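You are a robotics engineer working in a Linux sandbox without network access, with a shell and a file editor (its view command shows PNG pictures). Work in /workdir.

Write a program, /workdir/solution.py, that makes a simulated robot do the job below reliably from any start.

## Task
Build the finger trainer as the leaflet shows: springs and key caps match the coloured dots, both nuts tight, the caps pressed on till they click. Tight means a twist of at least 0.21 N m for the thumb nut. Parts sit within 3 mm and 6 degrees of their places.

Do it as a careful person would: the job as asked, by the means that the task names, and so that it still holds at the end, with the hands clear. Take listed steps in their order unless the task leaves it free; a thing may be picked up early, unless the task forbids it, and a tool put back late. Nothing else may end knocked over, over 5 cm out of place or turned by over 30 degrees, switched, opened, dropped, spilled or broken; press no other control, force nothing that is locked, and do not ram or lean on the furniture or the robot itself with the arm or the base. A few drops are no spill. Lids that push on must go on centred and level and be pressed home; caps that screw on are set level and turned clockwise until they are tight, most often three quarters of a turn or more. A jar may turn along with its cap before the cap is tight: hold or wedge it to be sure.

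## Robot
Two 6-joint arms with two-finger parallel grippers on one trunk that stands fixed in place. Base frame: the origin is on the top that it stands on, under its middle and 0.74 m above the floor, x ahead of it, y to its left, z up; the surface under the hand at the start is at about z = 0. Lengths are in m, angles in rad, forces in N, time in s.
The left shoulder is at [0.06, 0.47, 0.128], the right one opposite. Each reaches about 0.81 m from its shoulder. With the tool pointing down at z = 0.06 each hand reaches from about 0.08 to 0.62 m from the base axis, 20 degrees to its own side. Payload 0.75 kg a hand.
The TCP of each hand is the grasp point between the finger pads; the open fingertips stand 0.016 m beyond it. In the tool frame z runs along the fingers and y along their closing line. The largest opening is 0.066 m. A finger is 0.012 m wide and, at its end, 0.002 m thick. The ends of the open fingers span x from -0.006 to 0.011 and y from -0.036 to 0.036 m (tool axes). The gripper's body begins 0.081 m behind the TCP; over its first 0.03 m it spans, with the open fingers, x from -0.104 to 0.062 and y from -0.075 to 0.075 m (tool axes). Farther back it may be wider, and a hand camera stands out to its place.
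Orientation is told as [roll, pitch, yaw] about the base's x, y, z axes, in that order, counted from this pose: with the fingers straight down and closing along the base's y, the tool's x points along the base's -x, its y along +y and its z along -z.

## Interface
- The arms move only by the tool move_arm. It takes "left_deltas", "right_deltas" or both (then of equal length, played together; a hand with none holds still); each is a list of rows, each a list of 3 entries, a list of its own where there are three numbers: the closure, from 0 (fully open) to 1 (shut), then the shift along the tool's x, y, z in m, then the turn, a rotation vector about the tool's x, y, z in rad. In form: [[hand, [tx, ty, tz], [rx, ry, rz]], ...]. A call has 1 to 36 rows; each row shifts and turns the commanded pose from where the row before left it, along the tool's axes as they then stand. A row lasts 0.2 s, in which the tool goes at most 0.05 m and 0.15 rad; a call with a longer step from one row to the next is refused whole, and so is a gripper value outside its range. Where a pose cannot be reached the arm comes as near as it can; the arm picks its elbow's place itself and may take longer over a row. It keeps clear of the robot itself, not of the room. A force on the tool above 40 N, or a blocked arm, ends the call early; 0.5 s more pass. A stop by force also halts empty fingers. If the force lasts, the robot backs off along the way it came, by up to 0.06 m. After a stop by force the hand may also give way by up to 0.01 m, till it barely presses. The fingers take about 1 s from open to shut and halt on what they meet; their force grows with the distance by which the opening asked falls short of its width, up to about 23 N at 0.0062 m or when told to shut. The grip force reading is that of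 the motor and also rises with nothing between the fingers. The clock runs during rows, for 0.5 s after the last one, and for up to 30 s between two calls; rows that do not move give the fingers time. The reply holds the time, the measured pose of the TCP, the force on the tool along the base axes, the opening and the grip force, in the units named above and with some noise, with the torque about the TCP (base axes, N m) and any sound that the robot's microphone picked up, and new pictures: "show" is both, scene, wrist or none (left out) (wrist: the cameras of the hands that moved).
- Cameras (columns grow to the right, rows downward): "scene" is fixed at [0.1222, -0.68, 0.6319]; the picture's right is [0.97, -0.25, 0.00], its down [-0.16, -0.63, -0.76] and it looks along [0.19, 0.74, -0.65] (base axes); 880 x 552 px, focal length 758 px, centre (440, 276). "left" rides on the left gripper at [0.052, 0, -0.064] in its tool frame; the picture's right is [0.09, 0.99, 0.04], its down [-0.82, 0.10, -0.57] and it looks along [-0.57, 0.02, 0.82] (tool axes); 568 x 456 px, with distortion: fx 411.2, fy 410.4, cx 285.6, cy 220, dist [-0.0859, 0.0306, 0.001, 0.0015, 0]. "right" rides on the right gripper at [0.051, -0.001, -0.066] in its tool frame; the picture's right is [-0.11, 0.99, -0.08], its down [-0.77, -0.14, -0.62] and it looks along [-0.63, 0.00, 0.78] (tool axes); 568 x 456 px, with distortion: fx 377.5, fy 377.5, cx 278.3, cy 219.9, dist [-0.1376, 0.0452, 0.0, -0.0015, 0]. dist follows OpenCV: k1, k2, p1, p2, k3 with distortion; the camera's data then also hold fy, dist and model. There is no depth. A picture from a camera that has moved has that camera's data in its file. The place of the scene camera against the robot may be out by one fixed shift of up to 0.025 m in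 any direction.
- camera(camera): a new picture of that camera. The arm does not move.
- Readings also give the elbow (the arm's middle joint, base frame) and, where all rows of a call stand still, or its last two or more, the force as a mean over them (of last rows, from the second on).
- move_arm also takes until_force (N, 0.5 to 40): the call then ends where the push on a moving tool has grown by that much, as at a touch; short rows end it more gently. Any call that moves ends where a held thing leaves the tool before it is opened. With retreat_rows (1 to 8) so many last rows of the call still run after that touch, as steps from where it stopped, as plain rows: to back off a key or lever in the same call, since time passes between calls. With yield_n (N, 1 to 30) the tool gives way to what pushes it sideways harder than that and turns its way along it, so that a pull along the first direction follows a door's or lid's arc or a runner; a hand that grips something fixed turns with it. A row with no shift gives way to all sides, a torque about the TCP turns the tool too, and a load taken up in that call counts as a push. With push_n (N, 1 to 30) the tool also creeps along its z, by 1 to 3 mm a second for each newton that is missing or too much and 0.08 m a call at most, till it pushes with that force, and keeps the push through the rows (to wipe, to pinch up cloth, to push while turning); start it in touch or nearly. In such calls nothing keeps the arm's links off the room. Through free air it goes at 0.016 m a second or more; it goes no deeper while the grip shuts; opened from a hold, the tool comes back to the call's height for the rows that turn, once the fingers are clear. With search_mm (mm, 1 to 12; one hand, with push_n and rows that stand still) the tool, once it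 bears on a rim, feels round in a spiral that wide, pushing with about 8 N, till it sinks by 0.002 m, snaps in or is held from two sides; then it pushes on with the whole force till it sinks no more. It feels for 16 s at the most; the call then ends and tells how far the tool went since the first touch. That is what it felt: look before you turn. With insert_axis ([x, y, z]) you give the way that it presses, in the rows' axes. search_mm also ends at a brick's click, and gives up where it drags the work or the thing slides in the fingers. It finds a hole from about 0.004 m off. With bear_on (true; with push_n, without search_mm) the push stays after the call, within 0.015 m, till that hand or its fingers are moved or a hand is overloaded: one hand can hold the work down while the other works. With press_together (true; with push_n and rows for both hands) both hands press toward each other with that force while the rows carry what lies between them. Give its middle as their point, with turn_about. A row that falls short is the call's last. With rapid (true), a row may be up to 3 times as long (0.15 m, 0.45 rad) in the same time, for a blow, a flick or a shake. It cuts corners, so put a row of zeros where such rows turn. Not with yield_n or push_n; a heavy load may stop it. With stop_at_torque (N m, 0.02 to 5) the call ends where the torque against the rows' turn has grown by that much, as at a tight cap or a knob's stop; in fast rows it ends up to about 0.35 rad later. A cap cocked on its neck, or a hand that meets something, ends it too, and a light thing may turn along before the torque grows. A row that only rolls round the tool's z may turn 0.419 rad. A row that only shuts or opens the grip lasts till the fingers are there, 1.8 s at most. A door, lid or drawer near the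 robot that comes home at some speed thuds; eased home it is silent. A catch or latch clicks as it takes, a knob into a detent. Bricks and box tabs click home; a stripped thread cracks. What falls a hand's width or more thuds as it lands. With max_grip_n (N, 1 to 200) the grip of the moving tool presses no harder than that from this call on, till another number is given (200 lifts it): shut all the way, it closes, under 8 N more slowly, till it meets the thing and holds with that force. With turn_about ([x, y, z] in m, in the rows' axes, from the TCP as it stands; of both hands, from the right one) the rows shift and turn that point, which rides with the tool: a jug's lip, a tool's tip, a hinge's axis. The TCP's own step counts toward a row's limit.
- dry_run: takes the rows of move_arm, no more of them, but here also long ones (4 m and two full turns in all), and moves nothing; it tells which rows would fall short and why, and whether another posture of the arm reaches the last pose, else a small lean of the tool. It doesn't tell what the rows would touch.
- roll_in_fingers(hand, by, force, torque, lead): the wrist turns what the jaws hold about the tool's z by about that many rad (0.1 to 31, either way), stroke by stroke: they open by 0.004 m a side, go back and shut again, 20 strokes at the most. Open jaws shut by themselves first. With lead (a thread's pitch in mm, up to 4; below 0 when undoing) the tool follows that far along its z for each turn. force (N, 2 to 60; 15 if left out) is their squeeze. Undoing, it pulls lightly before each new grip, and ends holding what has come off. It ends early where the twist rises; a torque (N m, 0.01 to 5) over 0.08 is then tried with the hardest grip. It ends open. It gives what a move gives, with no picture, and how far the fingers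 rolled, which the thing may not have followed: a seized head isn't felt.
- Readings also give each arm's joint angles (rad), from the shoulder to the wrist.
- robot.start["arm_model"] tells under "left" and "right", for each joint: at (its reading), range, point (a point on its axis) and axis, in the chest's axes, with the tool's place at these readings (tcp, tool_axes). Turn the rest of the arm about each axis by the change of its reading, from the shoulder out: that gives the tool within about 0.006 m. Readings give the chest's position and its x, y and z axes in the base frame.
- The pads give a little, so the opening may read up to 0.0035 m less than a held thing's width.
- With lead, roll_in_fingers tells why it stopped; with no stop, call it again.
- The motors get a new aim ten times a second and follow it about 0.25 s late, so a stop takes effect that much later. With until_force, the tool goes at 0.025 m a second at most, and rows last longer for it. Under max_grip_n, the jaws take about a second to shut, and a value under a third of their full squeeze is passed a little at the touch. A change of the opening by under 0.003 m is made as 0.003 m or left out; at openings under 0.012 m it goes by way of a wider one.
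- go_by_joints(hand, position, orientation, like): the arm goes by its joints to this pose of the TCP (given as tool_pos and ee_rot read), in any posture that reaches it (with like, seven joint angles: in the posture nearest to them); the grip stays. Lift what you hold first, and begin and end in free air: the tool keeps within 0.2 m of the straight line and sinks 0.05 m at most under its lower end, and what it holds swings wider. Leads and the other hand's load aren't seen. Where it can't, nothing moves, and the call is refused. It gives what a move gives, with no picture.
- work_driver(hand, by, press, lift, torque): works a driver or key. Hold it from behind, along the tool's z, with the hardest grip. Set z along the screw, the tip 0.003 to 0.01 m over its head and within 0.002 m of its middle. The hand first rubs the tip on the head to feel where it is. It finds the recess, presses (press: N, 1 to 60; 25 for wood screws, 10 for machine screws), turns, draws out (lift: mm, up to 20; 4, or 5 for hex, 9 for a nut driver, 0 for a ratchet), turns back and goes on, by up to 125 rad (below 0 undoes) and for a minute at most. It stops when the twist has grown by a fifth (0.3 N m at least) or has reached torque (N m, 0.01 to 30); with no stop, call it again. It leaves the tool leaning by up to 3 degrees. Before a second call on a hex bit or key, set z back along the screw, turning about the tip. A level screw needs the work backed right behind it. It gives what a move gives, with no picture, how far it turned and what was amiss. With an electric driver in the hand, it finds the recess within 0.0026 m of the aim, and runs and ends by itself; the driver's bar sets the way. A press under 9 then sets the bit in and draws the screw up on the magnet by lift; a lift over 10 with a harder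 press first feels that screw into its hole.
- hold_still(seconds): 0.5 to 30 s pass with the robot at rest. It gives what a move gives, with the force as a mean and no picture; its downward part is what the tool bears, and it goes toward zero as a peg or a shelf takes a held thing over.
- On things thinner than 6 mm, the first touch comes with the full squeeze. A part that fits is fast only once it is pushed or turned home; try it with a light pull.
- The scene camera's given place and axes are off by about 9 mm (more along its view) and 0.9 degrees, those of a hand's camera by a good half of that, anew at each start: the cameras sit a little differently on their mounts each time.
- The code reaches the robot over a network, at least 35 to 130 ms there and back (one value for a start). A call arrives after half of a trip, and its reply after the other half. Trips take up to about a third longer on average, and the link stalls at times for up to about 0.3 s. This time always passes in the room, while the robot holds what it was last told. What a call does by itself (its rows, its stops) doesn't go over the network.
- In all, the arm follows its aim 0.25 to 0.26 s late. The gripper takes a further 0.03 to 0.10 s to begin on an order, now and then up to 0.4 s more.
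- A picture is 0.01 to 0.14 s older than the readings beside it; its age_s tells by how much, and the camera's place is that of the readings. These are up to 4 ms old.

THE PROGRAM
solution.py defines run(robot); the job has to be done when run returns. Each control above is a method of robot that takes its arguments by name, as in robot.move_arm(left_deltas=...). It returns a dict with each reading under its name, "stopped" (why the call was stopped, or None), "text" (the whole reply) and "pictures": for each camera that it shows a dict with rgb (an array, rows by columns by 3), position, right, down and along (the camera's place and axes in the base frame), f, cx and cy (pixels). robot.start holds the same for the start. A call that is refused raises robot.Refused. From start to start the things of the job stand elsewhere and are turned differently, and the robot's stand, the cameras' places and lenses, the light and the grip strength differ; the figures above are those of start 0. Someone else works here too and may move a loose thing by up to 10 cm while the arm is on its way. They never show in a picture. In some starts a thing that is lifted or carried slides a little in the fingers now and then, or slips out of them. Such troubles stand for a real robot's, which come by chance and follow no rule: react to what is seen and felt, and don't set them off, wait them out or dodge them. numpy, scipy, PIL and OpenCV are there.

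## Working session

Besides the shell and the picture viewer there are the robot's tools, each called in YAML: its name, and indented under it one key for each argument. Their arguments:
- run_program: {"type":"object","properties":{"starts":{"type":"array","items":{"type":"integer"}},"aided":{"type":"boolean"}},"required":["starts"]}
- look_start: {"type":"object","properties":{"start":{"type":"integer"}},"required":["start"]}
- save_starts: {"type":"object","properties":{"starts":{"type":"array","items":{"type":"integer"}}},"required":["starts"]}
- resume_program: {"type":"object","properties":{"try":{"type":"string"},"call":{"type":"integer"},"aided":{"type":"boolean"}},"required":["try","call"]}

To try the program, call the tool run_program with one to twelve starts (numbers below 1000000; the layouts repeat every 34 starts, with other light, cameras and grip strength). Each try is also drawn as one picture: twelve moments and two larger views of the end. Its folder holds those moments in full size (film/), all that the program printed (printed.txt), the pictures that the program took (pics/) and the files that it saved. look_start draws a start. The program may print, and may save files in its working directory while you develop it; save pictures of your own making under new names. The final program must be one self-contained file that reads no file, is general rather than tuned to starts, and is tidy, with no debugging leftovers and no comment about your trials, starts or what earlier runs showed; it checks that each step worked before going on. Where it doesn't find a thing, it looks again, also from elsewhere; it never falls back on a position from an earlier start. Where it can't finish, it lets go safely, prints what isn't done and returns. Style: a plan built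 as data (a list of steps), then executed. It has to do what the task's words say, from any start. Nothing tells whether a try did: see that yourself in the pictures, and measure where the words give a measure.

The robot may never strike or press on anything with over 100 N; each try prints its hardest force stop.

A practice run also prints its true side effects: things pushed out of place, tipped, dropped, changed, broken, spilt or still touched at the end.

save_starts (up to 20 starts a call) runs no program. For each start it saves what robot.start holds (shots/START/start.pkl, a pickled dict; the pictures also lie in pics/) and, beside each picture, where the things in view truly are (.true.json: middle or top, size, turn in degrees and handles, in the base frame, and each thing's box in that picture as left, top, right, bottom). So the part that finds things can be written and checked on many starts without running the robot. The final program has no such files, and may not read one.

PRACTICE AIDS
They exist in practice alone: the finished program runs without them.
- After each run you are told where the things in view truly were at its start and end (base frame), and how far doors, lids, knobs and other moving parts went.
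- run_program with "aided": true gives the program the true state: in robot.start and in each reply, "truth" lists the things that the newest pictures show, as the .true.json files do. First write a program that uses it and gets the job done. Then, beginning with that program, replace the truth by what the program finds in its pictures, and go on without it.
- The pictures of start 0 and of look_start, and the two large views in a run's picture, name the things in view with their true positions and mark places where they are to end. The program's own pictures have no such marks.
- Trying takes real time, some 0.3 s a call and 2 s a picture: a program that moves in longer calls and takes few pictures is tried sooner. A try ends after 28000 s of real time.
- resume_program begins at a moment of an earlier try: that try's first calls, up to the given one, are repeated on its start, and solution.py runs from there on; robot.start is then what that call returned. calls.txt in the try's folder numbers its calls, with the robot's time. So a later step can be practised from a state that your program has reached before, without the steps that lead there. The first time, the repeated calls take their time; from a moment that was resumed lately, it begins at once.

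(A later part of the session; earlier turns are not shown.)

run_program:
  starts: [0,3,5,10,11,14,6,7,8,16,20,21]

```text
start 0: the program ran to its end; ended at 1739 s after 1069 calls; force stops 0; side effects: none; picture: runs/022_start0/film.png
truly, at the start (base frame, m): trainer base middle [0.271, -0.05, 0.048], turned -92.0 degrees; black spring middle [0.353, -0.26, 0.025], turned 111.0 degrees; plunger middle [0.467, 0.108, 0.031], turned 160.0 degrees; blue spring middle [0.312, 0.181, 0.025], turned 39.0 degrees; plunger middle [0.456, -0.007, 0.034], turned -92.0 degrees; green spring middle [0.275, 0.237, 0.009], turned -8.0 degrees; plunger middle [0.455, -0.057, 0.034], turned 47.0 degrees; red spring middle [0.273, 0.101, 0.025], turned 144.0 degrees; plunger middle [0.487, -0.126, 0.031], turned 69.0 degrees; yellow spring middle [0.355, 0.206, 0.025], turned 135.0 degrees; plunger middle [0.487, -0.185, 0.031], turned 53.0 degrees; guide plate middle [0.382, -0.055, 0.025], turned 81.0 degrees; spacer middle [0.365, 0.17, 0.027], turned 88.0 degrees; spacer middle [0.359, 0.131, 0.027], turned 85.0 degrees; black key cap middle [0.212, -0.286, 0.017], turned -162.0 degrees; blue key cap middle [0.308, -0.335, 0.011], turned 154.0 degrees
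truly, at the end (base frame, m): trainer base middle [0.267, -0.051, 0.048], turned -93.0 degrees; plunger middle [0.282, -0.114, 0.07], turned 108.0 degrees; plunger middle [0.281, 0.013, 0.07], turned -65.0 degrees; plunger middle [0.294, -0.02, 0.07], turned 94.0 degrees; plunger middle [0.298, -0.051, 0.07], turned 117.0 degrees; plunger middle [0.293, -0.083, 0.07], turned 81.0 degrees; guide plate middle [0.289, -0.052, 0.065], turned -93.0 degrees; spacer middle [0.283, -0.158, 0.045], turned 140.0 degrees; black key cap middle [0.281, 0.013, 0.09], turned 5.0 degrees; blue key cap middle [0.294, -0.02, 0.09], turned -141.0 degrees; red key cap middle [0.293, -0.083, 0.09], turned 179.0 degrees; yellow key cap middle [0.282, -0.114, 0.09], turned 55.0 degrees; thumb nut middle [0.294, 0.055, 0.075], turned 171.0 degrees; thumb nut middle [0.283, -0.159, 0.075], turned -110.0 degrees; muscle stimulator middle [0.306, -0.417, 0.057], turned -2.0 degrees; green lead middle [0.424, -0.542, 0.014]
mount blue cap: the cap does not go into its place
The finger trainer is built.

start 3: the program ran to its end; ended at 1572 s after 1054 calls; force stops 0; side effects: none; picture: runs/022_start3/film.png
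truly, at the start (base frame, m): trainer base middle [0.278, 0.004, 0.051], turned -93.0 degrees; black spring middle [0.298, 0.169, 0.026], turned -63.0 degrees; plunger middle [0.498, 0.218, 0.033], turned -30.0 degrees; blue spring middle [0.336, -0.231, 0.026], turned -140.0 degrees; plunger middle [0.528, 0.063, 0.024], turned -92.0 degrees; green spring middle [0.294, 0.272, 0.026], turned -99.0 degrees; plunger middle [0.509, -0.006, 0.033], turned -26.0 degrees; red spring middle [0.268, 0.22, 0.026], turned -51.0 degrees; plunger middle [0.471, -0.059, 0.036], turned 165.0 degrees; yellow spring middle [0.413, 0.259, 0.026], turned -22.0 degrees; plunger middle [0.469, -0.112, 0.036], turned -93.0 degrees; guide plate middle [0.405, -0.004, 0.026], turned 83.0 degrees; spacer middle [0.32, 0.244, 0.029], turned -75.0 degrees; spacer middle [0.389, 0.167, 0.029], turned -30.0 degrees; black key cap middle [0.382, -0.232, 0.018], turned 13.0 degrees; blue key cap middle [0.259, -0.157, 0.018], turned -56.0 degrees
truly, at the end (base frame, m): trainer base middle [0.276, 0.004, 0.051], turned -93.0 degrees; black spring middle [0.292, 0.072, 0.045], turned -87.0 degrees; plunger middle [0.304, -0.032, 0.074], turned -73.0 degrees; blue spring middle [0.305, 0.037, 0.045], turned -83.0 degrees; plunger middle [0.292, -0.063, 0.074], turned -81.0 degrees; green spring middle [0.309, 0.003, 0.045], turned 78.0 degrees; plunger middle [0.306, 0.038, 0.074], turned 21.0 degrees; red spring middle [0.304, -0.032, 0.045], turned -134.0 degrees; plunger middle [0.292, 0.073, 0.074], turned 172.0 degrees; yellow spring middle [0.291, -0.064, 0.045], turned 152.0 degrees; plunger middle [0.31, 0.003, 0.074], turned -36.0 degrees; guide plate middle [0.299, 0.003, 0.069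], turned -93.0 degrees; spacer middle [0.294, -0.111, 0.048], turned 164.0 degrees; spacer middle [0.305, 0.117, 0.048], turned -92.0 degrees; black key cap middle [0.292, 0.073, 0.096], turned -120.0 degrees; blue key cap middle [0.306, 0.038, 0.096], turned -28.0 degrees
mount red spring: the spring is not where it was
The finger trainer is built.

start 5: the program ran to its end; ended at 1779 s after 1118 calls; force stops 0; side effects: none; picture: runs/022_start5/film.png
truly, at the start (base frame, m): trainer base middle [0.281, -0.079, 0.045], turned 94.0 degrees; black spring middle [0.343, -0.334, 0.021], turned -101.0 degrees; plunger middle [0.445, 0.091, 0.028], turned -62.0 degrees; blue spring middle [0.36, 0.153, 0.021], turned -42.0 degrees; plunger middle [0.445, -0.046, 0.031], turned 149.0 degrees; green spring middle [0.355, 0.048, 0.021], turned 158.0 degrees; plunger middle [0.482, -0.167, 0.028], turned 127.0 degrees; red spring middle [0.309, 0.092, 0.021], turned 96.0 degrees; plunger middle [0.445, -0.145, 0.031], turned 156.0 degrees; yellow spring middle [0.257, 0.191, 0.006], turned 4.0 degrees; plunger middle [0.459, -0.25, 0.028], turned 1.0 degrees; guide plate middle [0.376, -0.093, 0.021], turned -87.0 degrees; spacer middle [0.362, 0.095, 0.024], turned 55.0 degrees; spacer middle [0.277, 0.148, 0.024], turned 9.0 degrees; black key cap middle [0.353, -0.241, 0.014], turned -56.0 degrees; blue key cap middle [0.297, -0.281, 0.014], turned -166.0 degrees
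truly, at the end (base frame, m): trainer base middle [0.278, -0.08, 0.045], turned 93.0 degrees; plunger middle [0.248, -0.05, 0.066], turned -118.0 degrees; plunger middle [0.247, -0.081, 0.066], turned -180.0 degrees; plunger middle [0.256, -0.017, 0.066], turned 34.0 degrees; guide plate middle [0.256, -0.081, 0.062], turned 93.0 degrees; spacer middle [0.262, -0.187, 0.042], turned 29.0 degrees; black key cap middle [0.27, -0.144, 0.087], turned 17.0 degrees; blue key cap middle [0.254, -0.112, 0.087], turned -123.0 degrees; green key cap middle [0.247, -0.081, 0.087], turned 46.0 degrees; red key cap middle [0.248, -0.05, 0.087], turned -41.0 degrees; yellow key cap middle [0.256, -0.017, 0.087], turned -11.0 degrees; thumb nut middle [0.262, -0.188, 0.072], turned -25.0 degrees; thumb nut middle [0.25, 0.025, 0.072], turned -42.0 degrees; muscle stimulator middle [0.308, -0.46, 0.052], turned -1.0 degrees; green plug middle [0.225, -0.56, 0.013], turned -99.0 degrees; yellow plug middle [0.209, -0.578, 0.013], turned 87.0 degrees
mount yellow spring: the spring does not go into its place
mount yellow nut: the nut is not to be seen
The finger trainer is built.

start 10: the program ran to its end; ended at 1595 s after 1131 calls; force stops 0; side effects: none; picture: runs/022_start10/film.png
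truly, at the start (base frame, m): trainer base middle [0.285, -0.051, 0.042], turned -84.0 degrees; black spring middle [0.334, 0.174, 0.017], turned -145.0 degrees; plunger middle [0.445, 0.218, 0.024], turned -131.0 degrees; blue spring middle [0.236, 0.144, 0.017], turned 90.0 degrees; plunger middle [0.502, 0.014, 0.024], turned -48.0 degrees; green spring middle [0.326, -0.294, 0.017], turned 148.0 degrees; plunger middle [0.521, -0.135, 0.024], turned 72.0 degrees; red spring middle [0.279, 0.211, 0.017], turned 140.0 degrees; plunger middle [0.515, -0.025, 0.024], turned 154.0 degrees; yellow spring middle [0.318, 0.203, 0.017], turned -10.0 degrees; plunger middle [0.499, -0.181, 0.024], turned -32.0 degrees; guide plate middle [0.407, -0.033, 0.017], turned -86.0 degrees; spacer middle [0.271, 0.125, 0.02], turned 153.0 degrees; spacer middle [0.369, 0.159, 0.02], turned -46.0 degrees; black key cap middle [0.388, -0.22, 0.009], turned 36.0 degrees; blue key cap middle [0.341, -0.202, 0.009], turned -54.0 degrees
truly, at the end (base frame, m): trainer base middle [0.281, -0.051, 0.042], turned -84.0 degrees; plunger middle [0.286, 0.016, 0.065], turned -91.0 degrees; guide plate middle [0.304, -0.049, 0.06], turned -84.0 degrees; spacer middle [0.316, -0.161, 0.039], turned 11.0 degrees; black key cap middle [0.286, 0.016, 0.087], turned 131.0 degrees; blue key cap middle [0.303, -0.015, 0.087], turned -59.0 degrees; green key cap middle [0.315, -0.048, 0.087], turned 48.0 degrees; red key cap middle [0.314, -0.081, 0.087], turned 137.0 degrees; yellow key cap middle [0.308, -0.115, 0.087], turned 161.0 degrees; thumb nut middle [0.292, 0.064, 0.071], turned 46.0 degrees; thumb nut middle [0.317, -0.161, 0.071], turned 28.0 degrees; muscle stimulator middle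 [0.378, -0.408, 0.046], turned 6.0 degrees; green plug middle [0.312, -0.483, 0.007], turned -95.0 degrees; yellow plug middle [0.294, -0.537, 0.008], turned 96.0 degrees; black plug middle [0.328, -0.575, 0.007], turned 110.0 degrees; red plug middle [0.299, -0.599, 0.008], turned 101.0 degrees
The finger trainer is built.

start 11: the program ran to its end; ended at 1532 s after 970 calls; force stops 0; side effects: none; picture: runs/022_start11/film.png
truly, at the start (base frame, m): trainer base middle [0.27, -0.024, 0.038], turned -80.0 degrees; black spring middle [0.243, 0.247, 0.0], turned 6.0 degrees; plunger middle [0.477, 0.23, 0.012], turned -26.0 degrees; blue spring middle [0.392, -0.253, 0.015], turned -104.0 degrees; plunger middle [0.435, 0.033, 0.024], turned 41.0 degrees; green spring middle [0.348, 0.131, 0.015], turned 121.0 degrees; plunger middle [0.44, -0.015, 0.024], turned -110.0 degrees; red spring middle [0.327, 0.215, 0.015], turned 125.0 degrees; plunger middle [0.445, -0.062, 0.024], turned -171.0 degrees; yellow spring middle [0.223, 0.245, 0.0], turned 6.0 degrees; plunger middle [0.449, -0.11, 0.024], turned 82.0 degrees; guide plate middle [0.376, -0.02, 0.015], turned -85.0 degrees; spacer middle [0.352, 0.171, 0.018], turned -147.0 degrees; spacer middle [0.271, 0.123, 0.018], turned 154.0 degrees; black key cap middle [0.437, -0.182, 0.008], turned 107.0 degrees; blue key cap middle [0.326, -0.199, 0.008], turned -156.0 degrees
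truly, at the end (base frame, m): trainer base middle [0.266, -0.024, 0.038], turned -80.0 degrees; plunger middle [0.267, 0.038, 0.059], turned 11.0 degrees; guide plate middle [0.287, -0.021, 0.054], turned -80.0 degrees; spacer middle [0.269, 0.081, 0.035], turned 170.0 degrees; black key cap middle [0.267, 0.038, 0.079], turned 166.0 degrees; blue key cap middle [0.285, 0.01, 0.079], turned -117.0 degrees; green key cap middle [0.296, -0.018, 0.079], turned 60.0 degrees; red key cap middle [0.298, -0.049, 0.079], turned -160.0 degrees; yellow key cap middle [0.293, -0.081, 0.079], turned -3.0 degrees; thumb nut middle [0.27, 0.081, 0.064], turned -31.0 degrees; thumb nut middle [0.304, -0.122, 0.064], turned -76.0 degrees; muscle stimulator middle [0.345, -0.391, 0.049], turned 6.0 degrees; green plug middle [0.248, -0.486, 0.008], turned 110.0 degrees; yellow plug middle [0.259, -0.52, 0.008], turned 95.0 degrees; black plug middle [0.258, -0.55, 0.008], turned -93.0 degrees; red plug middle [0.265, -0.582, 0.008], turned 93.0 degrees
The finger trainer is built.

start 14: the program ran to its end; ended at 1723 s after 1048 calls; force stops 0; side effects: none; picture: runs/022_start14/film.png
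truly, at the start (base frame, m): trainer base middle [0.258, -0.004, 0.04], turned -87.0 degrees; black spring middle [0.293, 0.159, 0.017], turned 110.0 degrees; plunger middle [0.433, 0.104, 0.027], turned 33.0 degrees; blue spring middle [0.3, 0.206, 0.017], turned -151.0 degrees; plunger middle [0.436, 0.055, 0.027], turned -177.0 degrees; green spring middle [0.297, 0.253, 0.017], turned -100.0 degrees; plunger middle [0.439, 0.006, 0.027], turned -166.0 degrees; red spring middle [0.309, -0.148, 0.017], turned -96.0 degrees; plunger middle [0.499, -0.036, 0.008], turned -19.0 degrees; yellow spring middle [0.222, 0.209, 0.017], turned -137.0 degrees; plunger middle [0.448, -0.134, 0.024], turned -161.0 degrees; guide plate middle [0.369, 0.004, 0.017], turned -82.0 degrees; spacer middle [0.336, 0.262, 0.02], turned -152.0 degrees; spacer middle [0.249, 0.228, 0.02], turned 44.0 degrees; black key cap middle [0.235, -0.238, 0.01], turned -52.0 degrees; blue key cap middle [0.365, -0.146, 0.01], turned -104.0 degrees
truly, at the end (base frame, m): trainer base middle [0.256, -0.005, 0.04], turned -88.0 degrees; plunger middle [0.277, -0.067, 0.062], turned -9.0 degrees; plunger middle [0.284, -0.034, 0.062], turned -160.0 degrees; guide plate middle [0.277, -0.004, 0.057], turned -87.0 degrees; black key cap middle [0.264, 0.057, 0.082], turned 111.0 degrees; blue key cap middle [0.28, 0.028, 0.082], turned -11.0 degrees; green key cap middle [0.287, -0.004, 0.082], turned -116.0 degrees; red key cap middle [0.284, -0.034, 0.082], turned 8.0 degrees; yellow key cap middle [0.277, -0.067, 0.082], turned -122.0 degrees; thumb nut middle [0.273, 0.101, 0.068], turned -154.0 degrees; thumb nut middle [0.282, -0.109, 0.068], turned 162.0 degrees; muscle stimulator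 middle [0.325, -0.366, 0.049], turned 3.0 degrees; green plug middle [0.28, -0.452, 0.01], turned -77.0 degrees; yellow plug middle [0.235, -0.49, 0.01], turned 94.0 degrees; black plug middle [0.262, -0.518, 0.01], turned -63.0 degrees; red plug middle [0.253, -0.555, 0.01], turned 111.0 degrees
mount red spring: the spring is not where it was
mount spacer: stopped in row 6 (left hand): the held thing left the tool; the commanded pose is now the measured one
check_hand: the spacer slipped out of the fingers
audit: the arm did not follow
The finger trainer is built.

start 6: the program ran to its end; ended at 1443 s after 1019 calls; force stops 0; side effects: none; picture: runs/022_start6/film.png
truly, at the start (base frame, m): trainer base middle [0.298, 0.066, 0.04], turned -85.0 degrees; black spring middle [0.284, 0.301, 0.017], turned -121.0 degrees; plunger middle [0.464, 0.28, 0.023], turned -78.0 degrees; blue spring middle [0.348, 0.276, 0.017], turned -43.0 degrees; plunger middle [0.473, 0.13, 0.026], turned 106.0 degrees; green spring middle [0.36, -0.135, 0.017], turned -98.0 degrees; plunger middle [0.477, 0.082, 0.026], turned -85.0 degrees; red spring middle [0.357, 0.312, 0.017], turned 5.0 degrees; plunger middle [0.542, 0.078, 0.008], turned 85.0 degrees; yellow spring middle [0.362, 0.243, 0.017], turned 50.0 degrees; plunger middle [0.486, -0.014, 0.026], turned -85.0 degrees; guide plate middle [0.406, 0.078, 0.017], turned -83.0 degrees; spacer middle [0.308, 0.256, 0.019], turned 31.0 degrees; spacer middle [0.24, 0.319, 0.019], turned -59.0 degrees; black key cap middle [0.421, -0.151, 0.009], turned -129.0 degrees; blue key cap middle [0.496, -0.163, 0.009], turned 29.0 degrees
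truly, at the end (base frame, m): trainer base middle [0.297, 0.065, 0.04], turned -85.0 degrees; black spring middle [0.302, 0.128, 0.034], turned -136.0 degrees; plunger middle [0.32, 0.006, 0.061], turned -153.0 degrees; plunger middle [0.303, 0.128, 0.061], turned 91.0 degrees; green spring middle [0.327, 0.068, 0.034], turned 138.0 degrees; plunger middle [0.32, 0.099, 0.061], turned -110.0 degrees; red spring middle [0.326, 0.037, 0.034], turned 170.0 degrees; plunger middle [0.326, 0.037, 0.061], turned 101.0 degrees; plunger middle [0.328, 0.069, 0.061], turned -49.0 degrees; guide plate middle [0.318, 0.067, 0.056], turned -85.0 degrees; black key cap middle [0.303, 0.128, 0.081], turned 6.0 degrees; blue key cap middle [0.32, 0.099, 0.081], turned -165.0 degrees; green key cap middle [0.328, 0.069, 0.081], turned -114.0 degrees; red key cap middle [0.326, 0.037, 0.081], turned -68.0 degrees; yellow key cap middle [0.32, 0.006, 0.081], turned 167.0 degrees; thumb nut middle [0.308, 0.171, 0.067], turned 128.0 degrees
The finger trainer is built.

start 7: the program ran to its end; ended at 1604 s after 1077 calls; force stops 0; side effects: none; picture: runs/022_start7/film.png
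truly, at the start (base frame, m): trainer base middle [0.277, -0.132, 0.044], turned -85.0 degrees; black spring middle [0.318, 0.129, 0.019], turned -129.0 degrees; plunger middle [0.471, 0.059, 0.026], turned -120.0 degrees; blue spring middle [0.395, 0.176, 0.019], turned -120.0 degrees; plunger middle [0.466, -0.047, 0.029], turned -155.0 degrees; green spring middle [0.372, -0.277, 0.019], turned -24.0 degrees; plunger middle [0.491, -0.244, 0.026], turned 50.0 degrees; red spring middle [0.352, 0.034, 0.019], turned 2.0 degrees; plunger middle [0.494, -0.113, 0.026], turned -29.0 degrees; yellow spring middle [0.321, 0.096, 0.019], turned 32.0 degrees; plunger middle [0.515, -0.188, 0.015], turned -125.0 degrees; guide plate middle [0.397, -0.1, 0.019], turned -93.0 degrees; spacer middle [0.368, 0.142, 0.022], turned 31.0 degrees; spacer middle [0.246, 0.116, 0.022], turned -66.0 degrees; black key cap middle [0.361, -0.359, 0.011], turned 46.0 degrees; blue key cap middle [0.329, -0.314, 0.011], turned 169.0 degrees
truly, at the end (base frame, m): trainer base middle [0.275, -0.134, 0.044], turned -85.0 degrees; plunger middle [0.308, -0.163, 0.067], turned -106.0 degrees; plunger middle [0.281, -0.064, 0.067], turned -131.0 degrees; plunger middle [0.309, -0.13, 0.067], turned 104.0 degrees; plunger middle [0.3, -0.097, 0.067], turned 76.0 degrees; plunger middle [0.3, -0.198, 0.067], turned -159.0 degrees; guide plate middle [0.298, -0.131, 0.062], turned -85.0 degrees; spacer middle [0.308, -0.246, 0.041], turned 33.0 degrees; spacer middle [0.288, -0.018, 0.041], turned -162.0 degrees; black key cap middle [0.281, -0.064, 0.089], turned -130.0 degrees; blue key cap middle [0.3, -0.097, 0.089], turned -176.0 degrees; green key cap middle [0.309, -0.13, 0.089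], turned 133.0 degrees; red key cap middle [0.308, -0.163, 0.089], turned -160.0 degrees; yellow key cap middle [0.3, -0.198, 0.089], turned -123.0 degrees; thumb nut middle [0.288, -0.018, 0.074], turned -120.0 degrees; thumb nut middle [0.308, -0.245, 0.074], turned 88.0 degrees
mount spacer: the spacer is not where it was
The finger trainer is built.

start 8: the program ran to its end; ended at 1792 s after 982 calls; force stops 0; side effects: none; picture: runs/022_start8/film.png
truly, at the start (base frame, m): trainer base middle [0.292, -0.075, 0.039], turned -96.0 degrees; black spring middle [0.356, 0.184, 0.016], turned -116.0 degrees; plunger middle [0.421, 0.199, 0.022], turned 118.0 degrees; blue spring middle [0.226, 0.192, 0.016], turned -86.0 degrees; plunger middle [0.458, 0.012, 0.025], turned 14.0 degrees; green spring middle [0.361, 0.12, 0.016], turned -158.0 degrees; plunger middle [0.463, -0.036, 0.025], turned -19.0 degrees; red spring middle [0.293, 0.148, 0.016], turned 176.0 degrees; plunger middle [0.531, -0.083, 0.005], turned 125.0 degrees; yellow spring middle [0.323, 0.18, 0.016], turned -55.0 degrees; plunger middle [0.506, -0.156, 0.022], turned -103.0 degrees; guide plate middle [0.394, -0.041, 0.016], turned -88.0 degrees; spacer middle [0.286, 0.226, 0.009], turned -71.0 degrees; spacer middle [0.346, -0.328, 0.009], turned 77.0 degrees; black key cap middle [0.519, -0.305, -0.001], turned 149.0 degrees; blue key cap middle [0.358, -0.191, 0.008], turned 44.0 degrees
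truly, at the end (base frame, m): trainer base middle [0.291, -0.075, 0.039], turned -96.0 degrees; plunger middle [0.308, -0.015, 0.06], turned -32.0 degrees; green spring middle [0.322, -0.078, 0.034], turned 167.0 degrees; plunger middle [0.32, -0.046, 0.06], turned 35.0 degrees; plunger middle [0.303, -0.139, 0.06], turned 141.0 degrees; plunger middle [0.323, -0.077, 0.06], turned -60.0 degrees; guide plate middle [0.313, -0.076, 0.056], turned -95.0 degrees; spacer middle [0.303, -0.181, 0.036], turned -148.0 degrees; black key cap middle [0.519, -0.305, -0.001], turned 149.0 degrees; blue key cap middle [0.358, -0.191, 0.008], turned 44.0 degrees; green key cap middle [0.392, -0.242, 0.008], turned -103.0 degrees; red key cap middle [0.472, -0.183, 0.008], turned -132.0 degrees; yellow key cap middle [0.452, 0.169, 0.008], turned 67.0 degrees; thumb nut middle [0.323, 0.027, 0.066], turned 57.0 degrees; thumb nut middle [0.403, -0.3, 0.009], turned 95.0 degrees; muscle stimulator middle [0.365, -0.412, 0.049], turned 6.0 degrees
mount yellow spring: the spring cannot get to its place as it is held
tighten yellow nut: the arm did not follow
tighten yellow nut: the nut is not where it was
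audit: the arm did not follow
tighten yellow nut: the nut is not where it was
audit: the arm did not follow
tighten yellow nut: the nut is not where it was
audit: the arm did not follow
tighten yellow nut: the nut is not where it was
audit: the arm did not follow
tighten yellow nut: the nut is not where it was
audit: the arm did not follow
Not done: tighten yellow nut, audit, mount yellow nut, tighten yellow nut, audit, mount black cap, click black cap, mount blue cap, click blue cap, mount green cap, click green cap, mount red cap, click red cap, mount yellow cap, click yellow cap, audit

start 16: the program ran to its end; ended at 1509 s after 981 calls; force stops 0; side effects: none; picture: runs/022_start16/film.png
truly, at the start (base frame, m): trainer base middle [0.304, -0.009, 0.04], turned -88.0 degrees; black spring middle [0.27, 0.209, 0.018], turned 55.0 degrees; plunger middle [0.466, 0.168, 0.024], turned -138.0 degrees; blue spring middle [0.327, 0.132, 0.018], turned 111.0 degrees; plunger middle [0.534, 0.038, 0.007], turned -75.0 degrees; green spring middle [0.368, 0.204, 0.018], turned 171.0 degrees; plunger middle [0.476, -0.003, 0.027], turned -89.0 degrees; red spring middle [0.264, 0.262, 0.009], turned -33.0 degrees; plunger middle [0.544, -0.1, 0.009], turned 124.0 degrees; yellow spring middle [0.33, 0.212, 0.018], turned -120.0 degrees; plunger middle [0.525, -0.056, 0.015], turned -53.0 degrees; guide plate middle [0.416, -0.007, 0.018], turned 90.0 degrees; spacer middle [0.369, 0.27, 0.011], turned -101.0 degrees; spacer middle [0.394, -0.238, 0.02], turned -2.0 degrees; black key cap middle [0.346, -0.245, 0.011], turned 71.0 degrees; blue key cap middle [0.424, 0.169, 0.011], turned 49.0 degrees
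truly, at the end (base frame, m): trainer base middle [0.302, -0.01, 0.04], turned -88.0 degrees; black spring middle [0.311, 0.051, 0.035], turned 66.0 degrees; plunger middle [0.325, 0.02, 0.06], turned -176.0 degrees; plunger middle [0.321, -0.068, 0.06], turned -30.0 degrees; plunger middle [0.311, 0.051, 0.06], turned -58.0 degrees; plunger middle [0.33, -0.039, 0.06], turned 147.0 degrees; plunger middle [0.332, -0.007, 0.06], turned 18.0 degrees; guide plate middle [0.323, -0.008, 0.056], turned -89.0 degrees; spacer middle [0.326, -0.109, 0.037], turned 159.0 degrees; black key cap middle [0.311, 0.051, 0.079], turned -108.0 degrees; blue key cap middle [0.325, 0.02, 0.079], turned 20.0 degrees; green key cap middle [0.332, -0.007, 0.079], turned 156.0 degrees; red key cap middle [0.33, -0.039, 0.079], turned -23.0 degrees; yellow key cap middle [0.321, -0.068, 0.079], turned -76.0 degrees; thumb nut middle [0.326, -0.109, 0.066], turned 27.0 degrees; thumb nut middle [0.32, 0.091, 0.066], turned 46.0 degrees
The finger trainer is built.

start 20: the program ran to its end; ended at 1542 s after 992 calls; force stops 0; side effects: none; picture: runs/022_start20/film.png
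truly, at the start (base frame, m): trainer base middle [0.285, -0.016, 0.04], turned -101.0 degrees; black spring middle [0.258, 0.188, 0.017], turned -27.0 degrees; plunger middle [0.524, 0.161, 0.008], turned 118.0 degrees; blue spring middle [0.268, -0.232, 0.017], turned 143.0 degrees; plunger middle [0.458, 0.031, 0.027], turned -163.0 degrees; green spring middle [0.289, 0.21, 0.017], turned 135.0 degrees; plunger middle [0.516, -0.06, 0.008], turned 102.0 degrees; red spring middle [0.279, 0.244, 0.017], turned -113.0 degrees; plunger middle [0.433, -0.158, 0.024], turned -53.0 degrees; yellow spring middle [0.29, 0.168, 0.017], turned 5.0 degrees; plunger middle [0.455, -0.115, 0.027], turned -27.0 degrees; guide plate middle [0.389, -0.014, 0.017], turned -93.0 degrees; spacer middle [0.356, 0.194, 0.02], turned -13.0 degrees; spacer middle [0.322, 0.188, 0.02], turned 114.0 degrees; black key cap middle [0.377, -0.234, 0.01], turned 48.0 degrees; blue key cap middle [0.326, -0.274, 0.01], turned 54.0 degrees
truly, at the end (base frame, m): trainer base middle [0.283, -0.015, 0.04], turned -101.0 degrees; black spring middle [0.305, 0.045, 0.035], turned 43.0 degrees; plunger middle [0.306, 0.045, 0.062], turned 154.0 degrees; guide plate middle [0.305, -0.018, 0.057], turned -101.0 degrees; black key cap middle [0.306, 0.045, 0.082], turned -173.0 degrees; blue key cap middle [0.313, 0.011, 0.082], turned -118.0 degrees; green key cap middle [0.313, -0.02, 0.082], turned 112.0 degrees; red key cap middle [0.303, -0.05, 0.082], turned 98.0 degrees; yellow key cap middle [0.288, -0.078, 0.082], turned -31.0 degrees; thumb nut middle [0.324, 0.084, 0.067], turned -63.0 degrees; thumb nut middle [0.284, -0.122, 0.067], turned -3.0 degrees; muscle stimulator middle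 [0.316, -0.38, 0.049], turned -1.0 degrees; green plug middle [0.278, -0.463, 0.01], turned 18.0 degrees; yellow plug middle [0.216, -0.497, 0.01], turned 90.0 degrees; black plug middle [0.256, -0.528, 0.01], turned -100.0 degrees; red plug middle [0.215, -0.559, 0.01], turned 87.0 degrees
mount spacer: the hand is far off its way
The finger trainer is built.

start 21: the program ran to its end; ended at 1630 s after 1141 calls; force stops 0; side effects: none; picture: runs/022_start21/film.png
truly, at the start (base frame, m): trainer base middle [0.28, 0.037, 0.037], turned -83.0 degrees; black spring middle [0.315, 0.182, 0.015], turned -137.0 degrees; plunger middle [0.402, 0.259, 0.021], turned -24.0 degrees; blue spring middle [0.238, 0.3, 0.006], turned 133.0 degrees; plunger middle [0.449, 0.104, 0.024], turned -83.0 degrees; green spring middle [0.37, -0.145, 0.015], turned 118.0 degrees; plunger middle [0.454, 0.058, 0.024], turned 66.0 degrees; red spring middle [0.292, 0.279, 0.015], turned 85.0 degrees; plunger middle [0.529, -0.054, 0.005], turned -16.0 degrees; yellow spring middle [0.337, 0.247, 0.015], turned 50.0 degrees; plunger middle [0.522, 0.027, 0.006], turned -105.0 degrees; guide plate middle [0.387, 0.051, 0.015], turned 103.0 degrees; spacer middle [0.326, 0.297, 0.018], turned 2.0 degrees; spacer middle [0.24, 0.182, 0.018], turned 38.0 degrees; black key cap middle [0.482, -0.214, -0.002], turned 19.0 degrees; blue key cap middle [0.366, -0.226, -0.002], turned 85.0 degrees
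truly, at the end (base frame, m): trainer base middle [0.278, 0.037, 0.037], turned -83.0 degrees; plunger middle [0.308, 0.011, 0.058], turned -65.0 degrees; blue spring middle [0.299, 0.071, 0.032], turned 150.0 degrees; plunger middle [0.281, 0.099, 0.058], turned -95.0 degrees; green spring middle [0.307, 0.041, 0.032], turned 157.0 degrees; plunger middle [0.299, 0.071, 0.058], turned 53.0 degrees; red spring middle [0.307, 0.011, 0.032], turned 103.0 degrees; plunger middle [0.303, -0.02, 0.058], turned -1.0 degrees; plunger middle [0.307, 0.042, 0.058], turned -114.0 degrees; guide plate middle [0.299, 0.039, 0.054], turned -82.0 degrees; black key cap middle [0.281, 0.099, 0.078], turned -172.0 degrees; blue key cap middle [0.299, 0.071, 0.078], turned -88.0 degrees; green key cap middle [0.307, 0.042, 0.078], turned -9.0 degrees; red key cap middle [0.308, 0.011, 0.078], turned 93.0 degrees; yellow key cap middle [0.303, -0.02, 0.078], turned -158.0 degrees; thumb nut middle [0.285, 0.141, 0.064], turned 19.0 degrees
The finger trainer is built.
```

```bash
cd /workdir && cat > dev/odd.py <<'E'
import pickle,glob,sys
for f in sorted(glob.glob(f'/workdir/runs/{sys.argv[1]}_*/rec.pkl')):
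    R=pickle.load(open(f,'rb'));last=-9;k=0
    for i,(n,kw,o) in enumerate(R):
        if isinstance(o,str): print(f[14:-8],i,n,'REFUSED',o[:200])
        elif 'left_tool_pos' in o:
            for l in o['text'].splitlines():
                if l.startswith(('left_','right_','chest','clock','stops so','heard: snap')) or 'joints allow' in l or 'torque grew' in l: continue
                h='left' if 'left hand' in l or 'left fore' in l or 'left_deltas' in kw else 'right';k+=1
                if k<6: print(f[14:-8],i,n,len(kw.get(h+'_deltas',[])),l.split('can:')[-1][:150],o[h+'_tool_pos'],o[h+'_joint angles'])
E
python dev/odd.py 022; n=$(grep "TROUBLE tighten" runs/022_start8/log.txt | head -1 | sed 's/\[\([0-9]*\).*/\1/'); dev/lg 022_start8 $((n-25)) $((n+50)) | cut -c1-150
```

```text
022_start14 486 move_arm 30 heard: thud [0.3381, 0.2353, 0.1585] [0.855, 0.141, 0.0, 1.663, -0.283, 1.515, 2.337]
022_start14 486 move_arm 30 stopped in row 6 (left hand): the held thing left the tool; the commanded pose is now the measured one [0.3381, 0.2353, 0.1585] [0.855, 0.141, 0.0, 1.663, -0.283, 1.515, 2.337]
022_start14 491 move_arm 15  row 15 (row 15: joint 4 at its end (1 is at the shoulder); short by 0.009 m and 0.052 rad) [0.2718, 0.4185, 0.234] [0.333, -0.489, 0.0, 2.021, 3.037, -1.583, -2.995]
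022_start8 678 move_arm 36  row 18 (row 18: joint 4, 6 at its end (1 is at the shoulder); short by 0.001 m and 0.14 rad) [0.3185, 0.0314, 0.1555] [0.984, 0.597, 0.0, 0.939, -3.004, -1.653, 3.056]
022_start8 732 move_arm 26  row 26 (row 26: joint 4, 6 at its end (1 is at the shoulder); short by 0.015 m and 0.035 rad) [0.2531, 0.3891, 0.2388] [0.264, -0.48, 0.0, 2.002, -3.002, -1.653, -3.054]
022_start8 786 move_arm 26  row 26 (row 26: joint 4, 6 at its end (1 is at the shoulder); short by 0.015 m and 0.035 rad) [0.2519, 0.389, 0.2397] [0.267, -0.483, 0.0, 2.0, -3.002, -1.656, -3.058]
022_start8 841 move_arm 26  row 26 (row 26: joint 4, 6 at its end (1 is at the shoulder); short by 0.015 m and 0.035 rad) [0.252, 0.3895, 0.2375] [0.265, -0.489, 0.0, 2.012, -3.002, -1.644, -3.058]
022_start8 842 move_arm 2  row 2 (row 2: joint 4, 6 at its end (1 is at the shoulder); short by 0.005 m and 0.017 rad) [0.2496, 0.3906, 0.2385] [0.262, -0.492, 0.0, 2.012, -3.002, -1.655, -3.06]
[653 1050] stroke 2.83 0.05 1.9
[656 -1] nut [-0.04 0.04 0.08] rise 2.71 hand [-0.09 -0.96 22.75] 0.79
[659 1060] stroke 2.83 0.03 1.3
[662 -1] nut [-0.11 -0.05 0.08] rise 1.66 hand [-0.19 -0.06 20.07] 0.74
[666 1079] stroke 2.83 0.07 -0.1
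[669 -1] nut [-0.1 -0.11 0.54] rise 1.07 hand [-1.09 0.17 19.32] 0.74
[673 1098] STOPPED stopped in row 16 (left hand): the torque grew by the amount asked; the commanded pose is now the measured one
[674 1098] stroke 2.26 -0.1 -7.9
[678 1109] TROUBLE tighten yellow nut the arm did not follow
[678 1109] CHECKPOINT
[678 1109] STEP check_hand
[679 1110] CHECKPOINT
[679 1110] STEP audit
[685 1128] base again [-0 -0.01 5.18 -0.46 -0.31 -0.06] 0.512967265968332
[685 1128] seat nut yellow True [3.32 -17.18 0.01 0.1 0.45 -0.09] 0.74 0.69 276
[685 1128] seat nut yellow False [-4.16 -5.96 -0 -0.7 -0.93 -1.02] 0.2 0.05 145
[685 1128] seat cap black False [-2.37 -0.79 0 -0.37 0.78 0.3 ] 0.11 0.05 166
[685 1128] pin [0.83 0.77] 0.6
[685 1128] seat cap blue False [-1.03 -1.94 -0 -0.37 0.04 -0.94] 0.15 0.1 162
[685 1128] pin [-0.48 0.56] 0.55
[685 1128] seat cap green False [3.06 1.96 -0 0.33 -0.13 -0.9 ] 0.15 0.07 155
[685 1128] pin [-0.32 0.68] 0.5
[685 1128] seat cap red False [4.57 -1.54 0 0.06 -0.39 -1.35] 0.16 0.08 154
[685 1128] pin [-0.44 0.45] 0.38
[685 1128] seat cap yellow False [-0.4 -1.65 -0 0.8 -0.37 0.33] 0.16 0.05 108
[685 1128] pin [0.66 0.08] 0.48
[685 1128] CHECKPOINT
[685 1128] STEP free_hand
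[685 1128] CHECKPOINT
[685 1128] STEP survey
[710 1183] base again [0.01 -0.02 1.31 -0.12 0.01 0.05] 0.4827019947548938
[710 1183] SURVEY 3 missing {}
[710 1183] CHECKPOINT
[710 1183] STEP tighten yellow nut
[712 1199] nut [0.42 -0.56 -0.32] rise -0.27 hand [0.65 -0.98 59.38] 0.74
[725 1212] STOPPED stopped in row 6 (left hand): the torque grew by the amount asked; the commanded pose is now the measured one
[726 1212] stroke -2.44 -0.23 -5.0
```

```bash
cd /workdir && ls && wc -l src/*.py && cat build.sh && cat src/c_arm.py
```

```text
__pycache__
build.sh
dev
pics
runs
shots
solution.py
src
src_021
start0
view
  166 src/a_geometry.py
  218 src/b_view.py
  237 src/c_arm.py
  122 src/d_base.py
  101 src/e_shapes.py
  332 src/f_world.py
  155 src/g_grasps.py
  421 src/h_skills.py
   69 src/y_plan.py
    9 src/z_main.py
 1830 total
#!/bin/bash
# usage: build.sh [final | MAIN.py [CHECKPOINT.pkl]]   (a checkpoint becomes BLOB for restore(robot, BLOB))
cd /workdir
if [ "$1" = final ]; then cat src/*.py | grep -v '# DEV$' > solution.py
else cat src/[a-y]_*.py ${1:-src/z_main.py} dev/tail.py > solution.py; fi
[ -n "$2" ] && python -c "import base64,zlib;print('BLOB =',base64.b64encode(zlib.compress(open('$2','rb').read())))" >> solution.py
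python -m py_compile solution.py && wc -l solution.py
# -------------------------------------------------------------------- arms

DOWN = np.diag([-1.0, 1.0, -1.0])
WIDEST = 0.066
FRICTION_LAG = np.array([2, 19, 6, 2.5, 4, 3]) * 1e-3
SWING_PLAY = 1.1 * MM
LEAST_SPARE_REACH = 6 * MM  # with less, the elbow may turn over
REARMOST_WRIST = -25 * MM  # counted from the shoulder; farther back stands the trunk


class Stopped(Trouble):
    """The robot ended a move early."""


class Arm:
    """Moves one arm in true coordinates.

    The joints read with fixed offsets, which calibration finds. They also come to rest behind their
    command, by a lag for each direction that is learnt on the way and added to every command.
    """

    def __init__(self, robot, name):
        self.robot, self.name = robot, name
        self.given_linkage = Linkage(robot.start["arm_model"][name], np.array(robot.start["chest position"]))
        self.linkage = self.given_linkage
        self.side = np.sign(self.linkage.shoulder[1])
        self.offsets = np.zeros(6)
        self.lags = {1: -FRICTION_LAG, -1: FRICTION_LAG}
        self.ways = np.ones(6)
        self.closure, self.clicks = 0.0, 0
        self.take(robot.start)
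        self.given_mount = invert(self.read_pose) @ self.read_camera(robot.start["pictures"][name])
        self.mount = self.given_mount
        self.command, self.command_known = self.read_pose, False

    def take(self, reply):
        roll, pitch, yaw = reply[f"{self.name}_ee_rot"]
        self.read_pose = frame(about_z(yaw) @ about_y(pitch) @ about_x(roll) @ DOWN, reply[f"{self.name}_tool_pos"])
        self.read_joints = self.given_linkage.joints(self.read_pose)
        self.opening = reply[f"{self.name}_grip_width"]
        self.clicks += any(sound in str(reply.get("heard")) for sound in ("snap", "click"))
        self.reply = reply

    @staticmethod
    def read_camera(picture):
        u, _, v = np.linalg.svd(np.c_[picture["right"], picture["down"], picture["along"]])
        return frame(u @ v, picture["position"])

    @property
    def joints(self):
        return self.read_joints + self.offsets

    @property
    def pose(self):
        return self.linkage.pose(self.joints)

    def bearing(self, point):
        way = point - self.linkage.shoulder
        return np.arctan2(way[1], way[0])

    @property
    def limits(self):
        return np.clip([self.linkage.low + 0.06, self.linkage.high - 0.06] + self.offsets, -3.05, 3.05)

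    def reaches(self, poses, spare=0.01):
        q, (low, high) = self.linkage.joints(poses), self.limits
        return (np.all((q > low) & (q < high), -1) & (q[..., 4] > 0.3) & (np.abs(q[..., 3]) < 1.9)
                & (self.linkage.spare_reach(poses) > spare) & (self.linkage.wrist(poses)[..., 0] > REARMOST_WRIST))

    def joints_for(self, pose):
        """True joint positions for the pose; one that is too far away or too far back is first shifted level."""
        x, y, z = self.linkage.wrist(pose)
        spot = np.array([max(x, REARMOST_WRIST), y, 0])
        farthest = np.sqrt((self.linkage.upper + self.linkage.fore - LEAST_SPARE_REACH) ** 2 - z ** 2)
        q = self.linkage.joints(shifted(pose, unit(spot) * min(length(spot), farthest) - (x, y, 0)))
        return np.clip(q, *self.limits)

    def lag(self, q):
        sag = np.array([0, 0.004 + 0.028 * np.sin(q[1] + self.linkage.crook), 0.003, 0, 0.002, 0])
        return sag + np.where(self.ways > 0, self.lags[1], self.lags[-1])

    def command_for(self, q):
        return self.given_linkage.pose(q - self.offsets - self.lag(q))

    @property
    def aim(self):
        """The pose that the present command stands for."""
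        return self.linkage.pose(self.given_linkage.joints(self.command) + self.offsets + self.lag(self.joints))

    def send(self, commands, **options):
        """Plays commanded poses, a row or more for each."""
        rows, last = [], self.command
        for command in commands:
            step = step_to(last, command).round(9)
            most = 0.148 if np.delete(step, 2).any() else 0.41
            count = int(max(length(step[:3]) / most, length(step[3:]) / 0.049)) + 1
            for i in range(count):
                shift = step[3:] / count @ turn(step[:3] * i / count)
                rows.append([float(self.closure), shift.tolist(), (step[:3] / count).tolist()])
            last = command
        for first in range(0, len(rows), 36):
            wanted = options if first + 36 >= len(rows) else {**options, "show": "none"}
            self.take(self.robot.move_arm(**{f"{self.name}_deltas": rows[first:first + 36]}, **wanted))
            if self.reply["stopped"] or self.command_known and self.is_astray:
                self.command, self.command_known = self.read_pose, False
                raise Stopped(self.reply["stopped"]) if self.reply["stopped"] else Trouble("the arm did not follow")
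        self.command = last

    @property
    def is_astray(self):
        """Whether a row fell short, or the elbow has turned over."""
        return "out of reach" in self.reply["text"] or self.reply[f"{self.name}_joint angles"][3] < self.linkage.crook

    def regain_command(self):
        """In free air, makes the robot's commanded pose the one that is reckoned here."""
        r, like = self.command[:3, :3] @ DOWN, np.zeros(7)
        like[JOINTS] = self.given_linkage.joints(self.command)
        angles = [np.arctan2(r[2, 1], r[2, 2]), -np.arcsin(r[2, 0]), np.arctan2(r[1, 0], r[0, 0])]
        try:
            self.take(self.robot.go_by_joints(hand=self.name, position=self.command[:3, 3].tolist(),
                                              orientation=[float(angle) for angle in angles], like=like.tolist()))
        except self.robot.Refused:
            return
        self.command_known = True

    def follow(self, path, free=True, rest=0, **options):
        """Goes through true joint positions. A free move also teaches the lags."""
        commands, last = [], self.linkage.joints(self.aim)
        for q in path:
            before = self.ways
            self.ways = np.where(np.abs(q - last) > 2e-4, np.sign(q - last), before)
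            if not commands and np.any(self.ways[1:3] != before[1:3]):
                commands.append(self.command_for(last))
            commands.append(self.command_for(q))
            last = q
        self.send(commands + commands[-1:] * rest, **options)
        if free:
            for way, lag in self.lags.items():
                learnt = lag + 0.25 * (self.joints - last) * (self.ways == way)
                self.lags[way] = np.clip(learnt + way * FRICTION_LAG, -0.02, 0.02) - way * FRICTION_LAG

    def path(self, start, goal, stride):
        """Joint positions along a straight line, slower toward its ends."""
        q0, q1 = self.joints_for(start), self.joints_for(goal)
        turning = [self.linkage.pose(q0 + (q1 - q0) * share) for share in np.linspace(0, 1, 5)]
        angle = sum(length(step_to(a, b)[:3]) for a, b in zip(turning, turning[1:]))
        origin, shift = turning[0][:3, 3], (turning[-1] - turning[0])[:3, 3]
        paces = np.r_[0.5, np.ones(int(max(length(shift) / stride, angle / 0.135))), 0.5]
        for share in np.cumsum(paces) / paces.sum():
            q = q0 + (q1 - q0) * share
            yield np.r_[self.joints_for(frame(self.linkage.pose(q)[:3, :3], origin + shift * share))[:5], q[5]]

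    def go(self, *goals, stride=0.04, **options):
        self.follow([q for a, b in zip((self.aim, *goals), goals) for q in self.path(a, b, stride)], **options)

    def sink(self, goal, point, depth, slack=0.0):
        """One short step down, steering a point of the tool to stay over the place where the goal has it."""
        here = apply(self.pose, point)
        axes = about_z(self.bearing(here))
        radial, across, _ = beyond((apply(goal, point) - here) @ axes, slack)
        if np.hypot(radial, across) > 0.02:
            raise Trouble("the hand is far off its way")
        lead = np.sign(across) * (self.command - self.read_pose)[:3, 3] @ axes[:, 1]
        across += np.sign(beyond(across, 0.35 * MM)) * np.clip(SWING_PLAY - lead, 0, 2 * SWING_PLAY)
        twist = beyond(self.pose[:3, :3] @ step_to(self.pose, goal)[:3], np.array([0.006, 0.006, 0.001]) + 5 * slack)
        pivot = apply(self.aim, point)
        change = frame(turn(twist * (0.3, 0.3, 0.8)), pivot + axes @ (0.7 * radial, 0.8 * across, -depth))
        self.send([self.command_for(self.joints_for(change @ shifted(self.aim, -pivot)))])

    def height_over(self, goal, point):
        return apply(self.pose, point)[2] - apply(goal, point)[2]

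    @property
    def push(self):
        return self.reply[f"{self.name}_ft_force"][2]

    def lower(self, goal, point, height, step=2.2 * MM, slack=0.0, limit=np.inf):
        """Sinks to a height over the goal, or till the push reads more than the limit; gives the hardest push."""
        hardest = 0.0
        for _ in range(int((self.height_over(goal, point) - height) / step) + 8):
            rest = self.height_over(goal, point) - height
            if rest < 0.6 * MM or hardest > limit:
                break
            self.sink(goal, point, min(step, max(rest, 1.2 * MM)), slack)
            hardest = max(hardest, self.push)
            log('    sink', (apply(self.pose, point) - apply(goal, point)) @ about_z(self.bearing(goal[:3, 3])) * 1e3, (step_to(goal, self.pose)[:3] * 1e3).round(), self.push)  # DEV
        return hardest

    def roll(self, angle, pace=0.4, rest=0, **options):
        """Turns the wrist alone; with the hand pointing down, a positive angle is clockwise."""
        angles = np.r_[np.linspace(0, angle, int(abs(angle) / pace) + 2)[1:], [angle] * rest]
        self.send([self.command @ frame(about_z(angle)) for angle in angles], **options)

    def press(self, depth):
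        """Shifts the command down, so that the hand bears harder on what it touches."""
        self.send([shifted(self.command, -depth * UP)])

    @property
    def twist(self):
        return self.reply[f"{self.name}_moment"][2]

    def set_opening(self, opening, **options):
        self.closure = np.clip(1 - opening / WIDEST, 0, 1)
        self.send([self.command], **options)

    def look(self, *goals, **options):
        """Goes through the poses, if there are any, and takes a picture."""
        if goals:
            self.go(*goals, rest=1, show="wrist", **options)
        pictures = self.reply.get("pictures") if goals else None
        picture = (pictures or self.robot.camera(camera=self.name)["pictures"])[self.name]
        read_joints = self.given_linkage.joints(self.read_camera(picture) @ invert(self.given_mount))
        view = View(picture, self.linkage.pose(read_joints + self.offsets) @ self.mount, self.mount, self.opening)
        view.arm, view.read_joints = self, read_joints
        return view

    def viewpoint(self, target, height, outward=0.0, sideways=0.0, spin=0.0, heading=None):
        """A tool pose from which the camera, that high above the target, has it in the middle of the picture.

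        The line of sight leans toward the heading by outward, or by more if the arm is too short. Unless
        it is given, the heading is away from the shoulder. Without spin the camera rides behind the hand.
        """
        heading = self.bearing(target) if heading is None else heading
        for lean in np.arange(outward, 60 * DEG, 4 * DEG):
            axes = (about_z(heading) @ about_y(-lean) @ about_x(sideways)
                    @ about_z(spin + np.pi / 2) @ about_x(np.pi))
            pose = frame(axes, target + axes[:, 2] * height / axes[2, 2]) @ invert(self.mount)
            if self.linkage.spare_reach(pose) > 0.01:
                break
        return pose

    @property
    def home(self):
        spot = np.array([0.26, 0.42 * self.side, 0.24])
        return frame(about_z(self.bearing(spot)) @ DOWN, spot)
```

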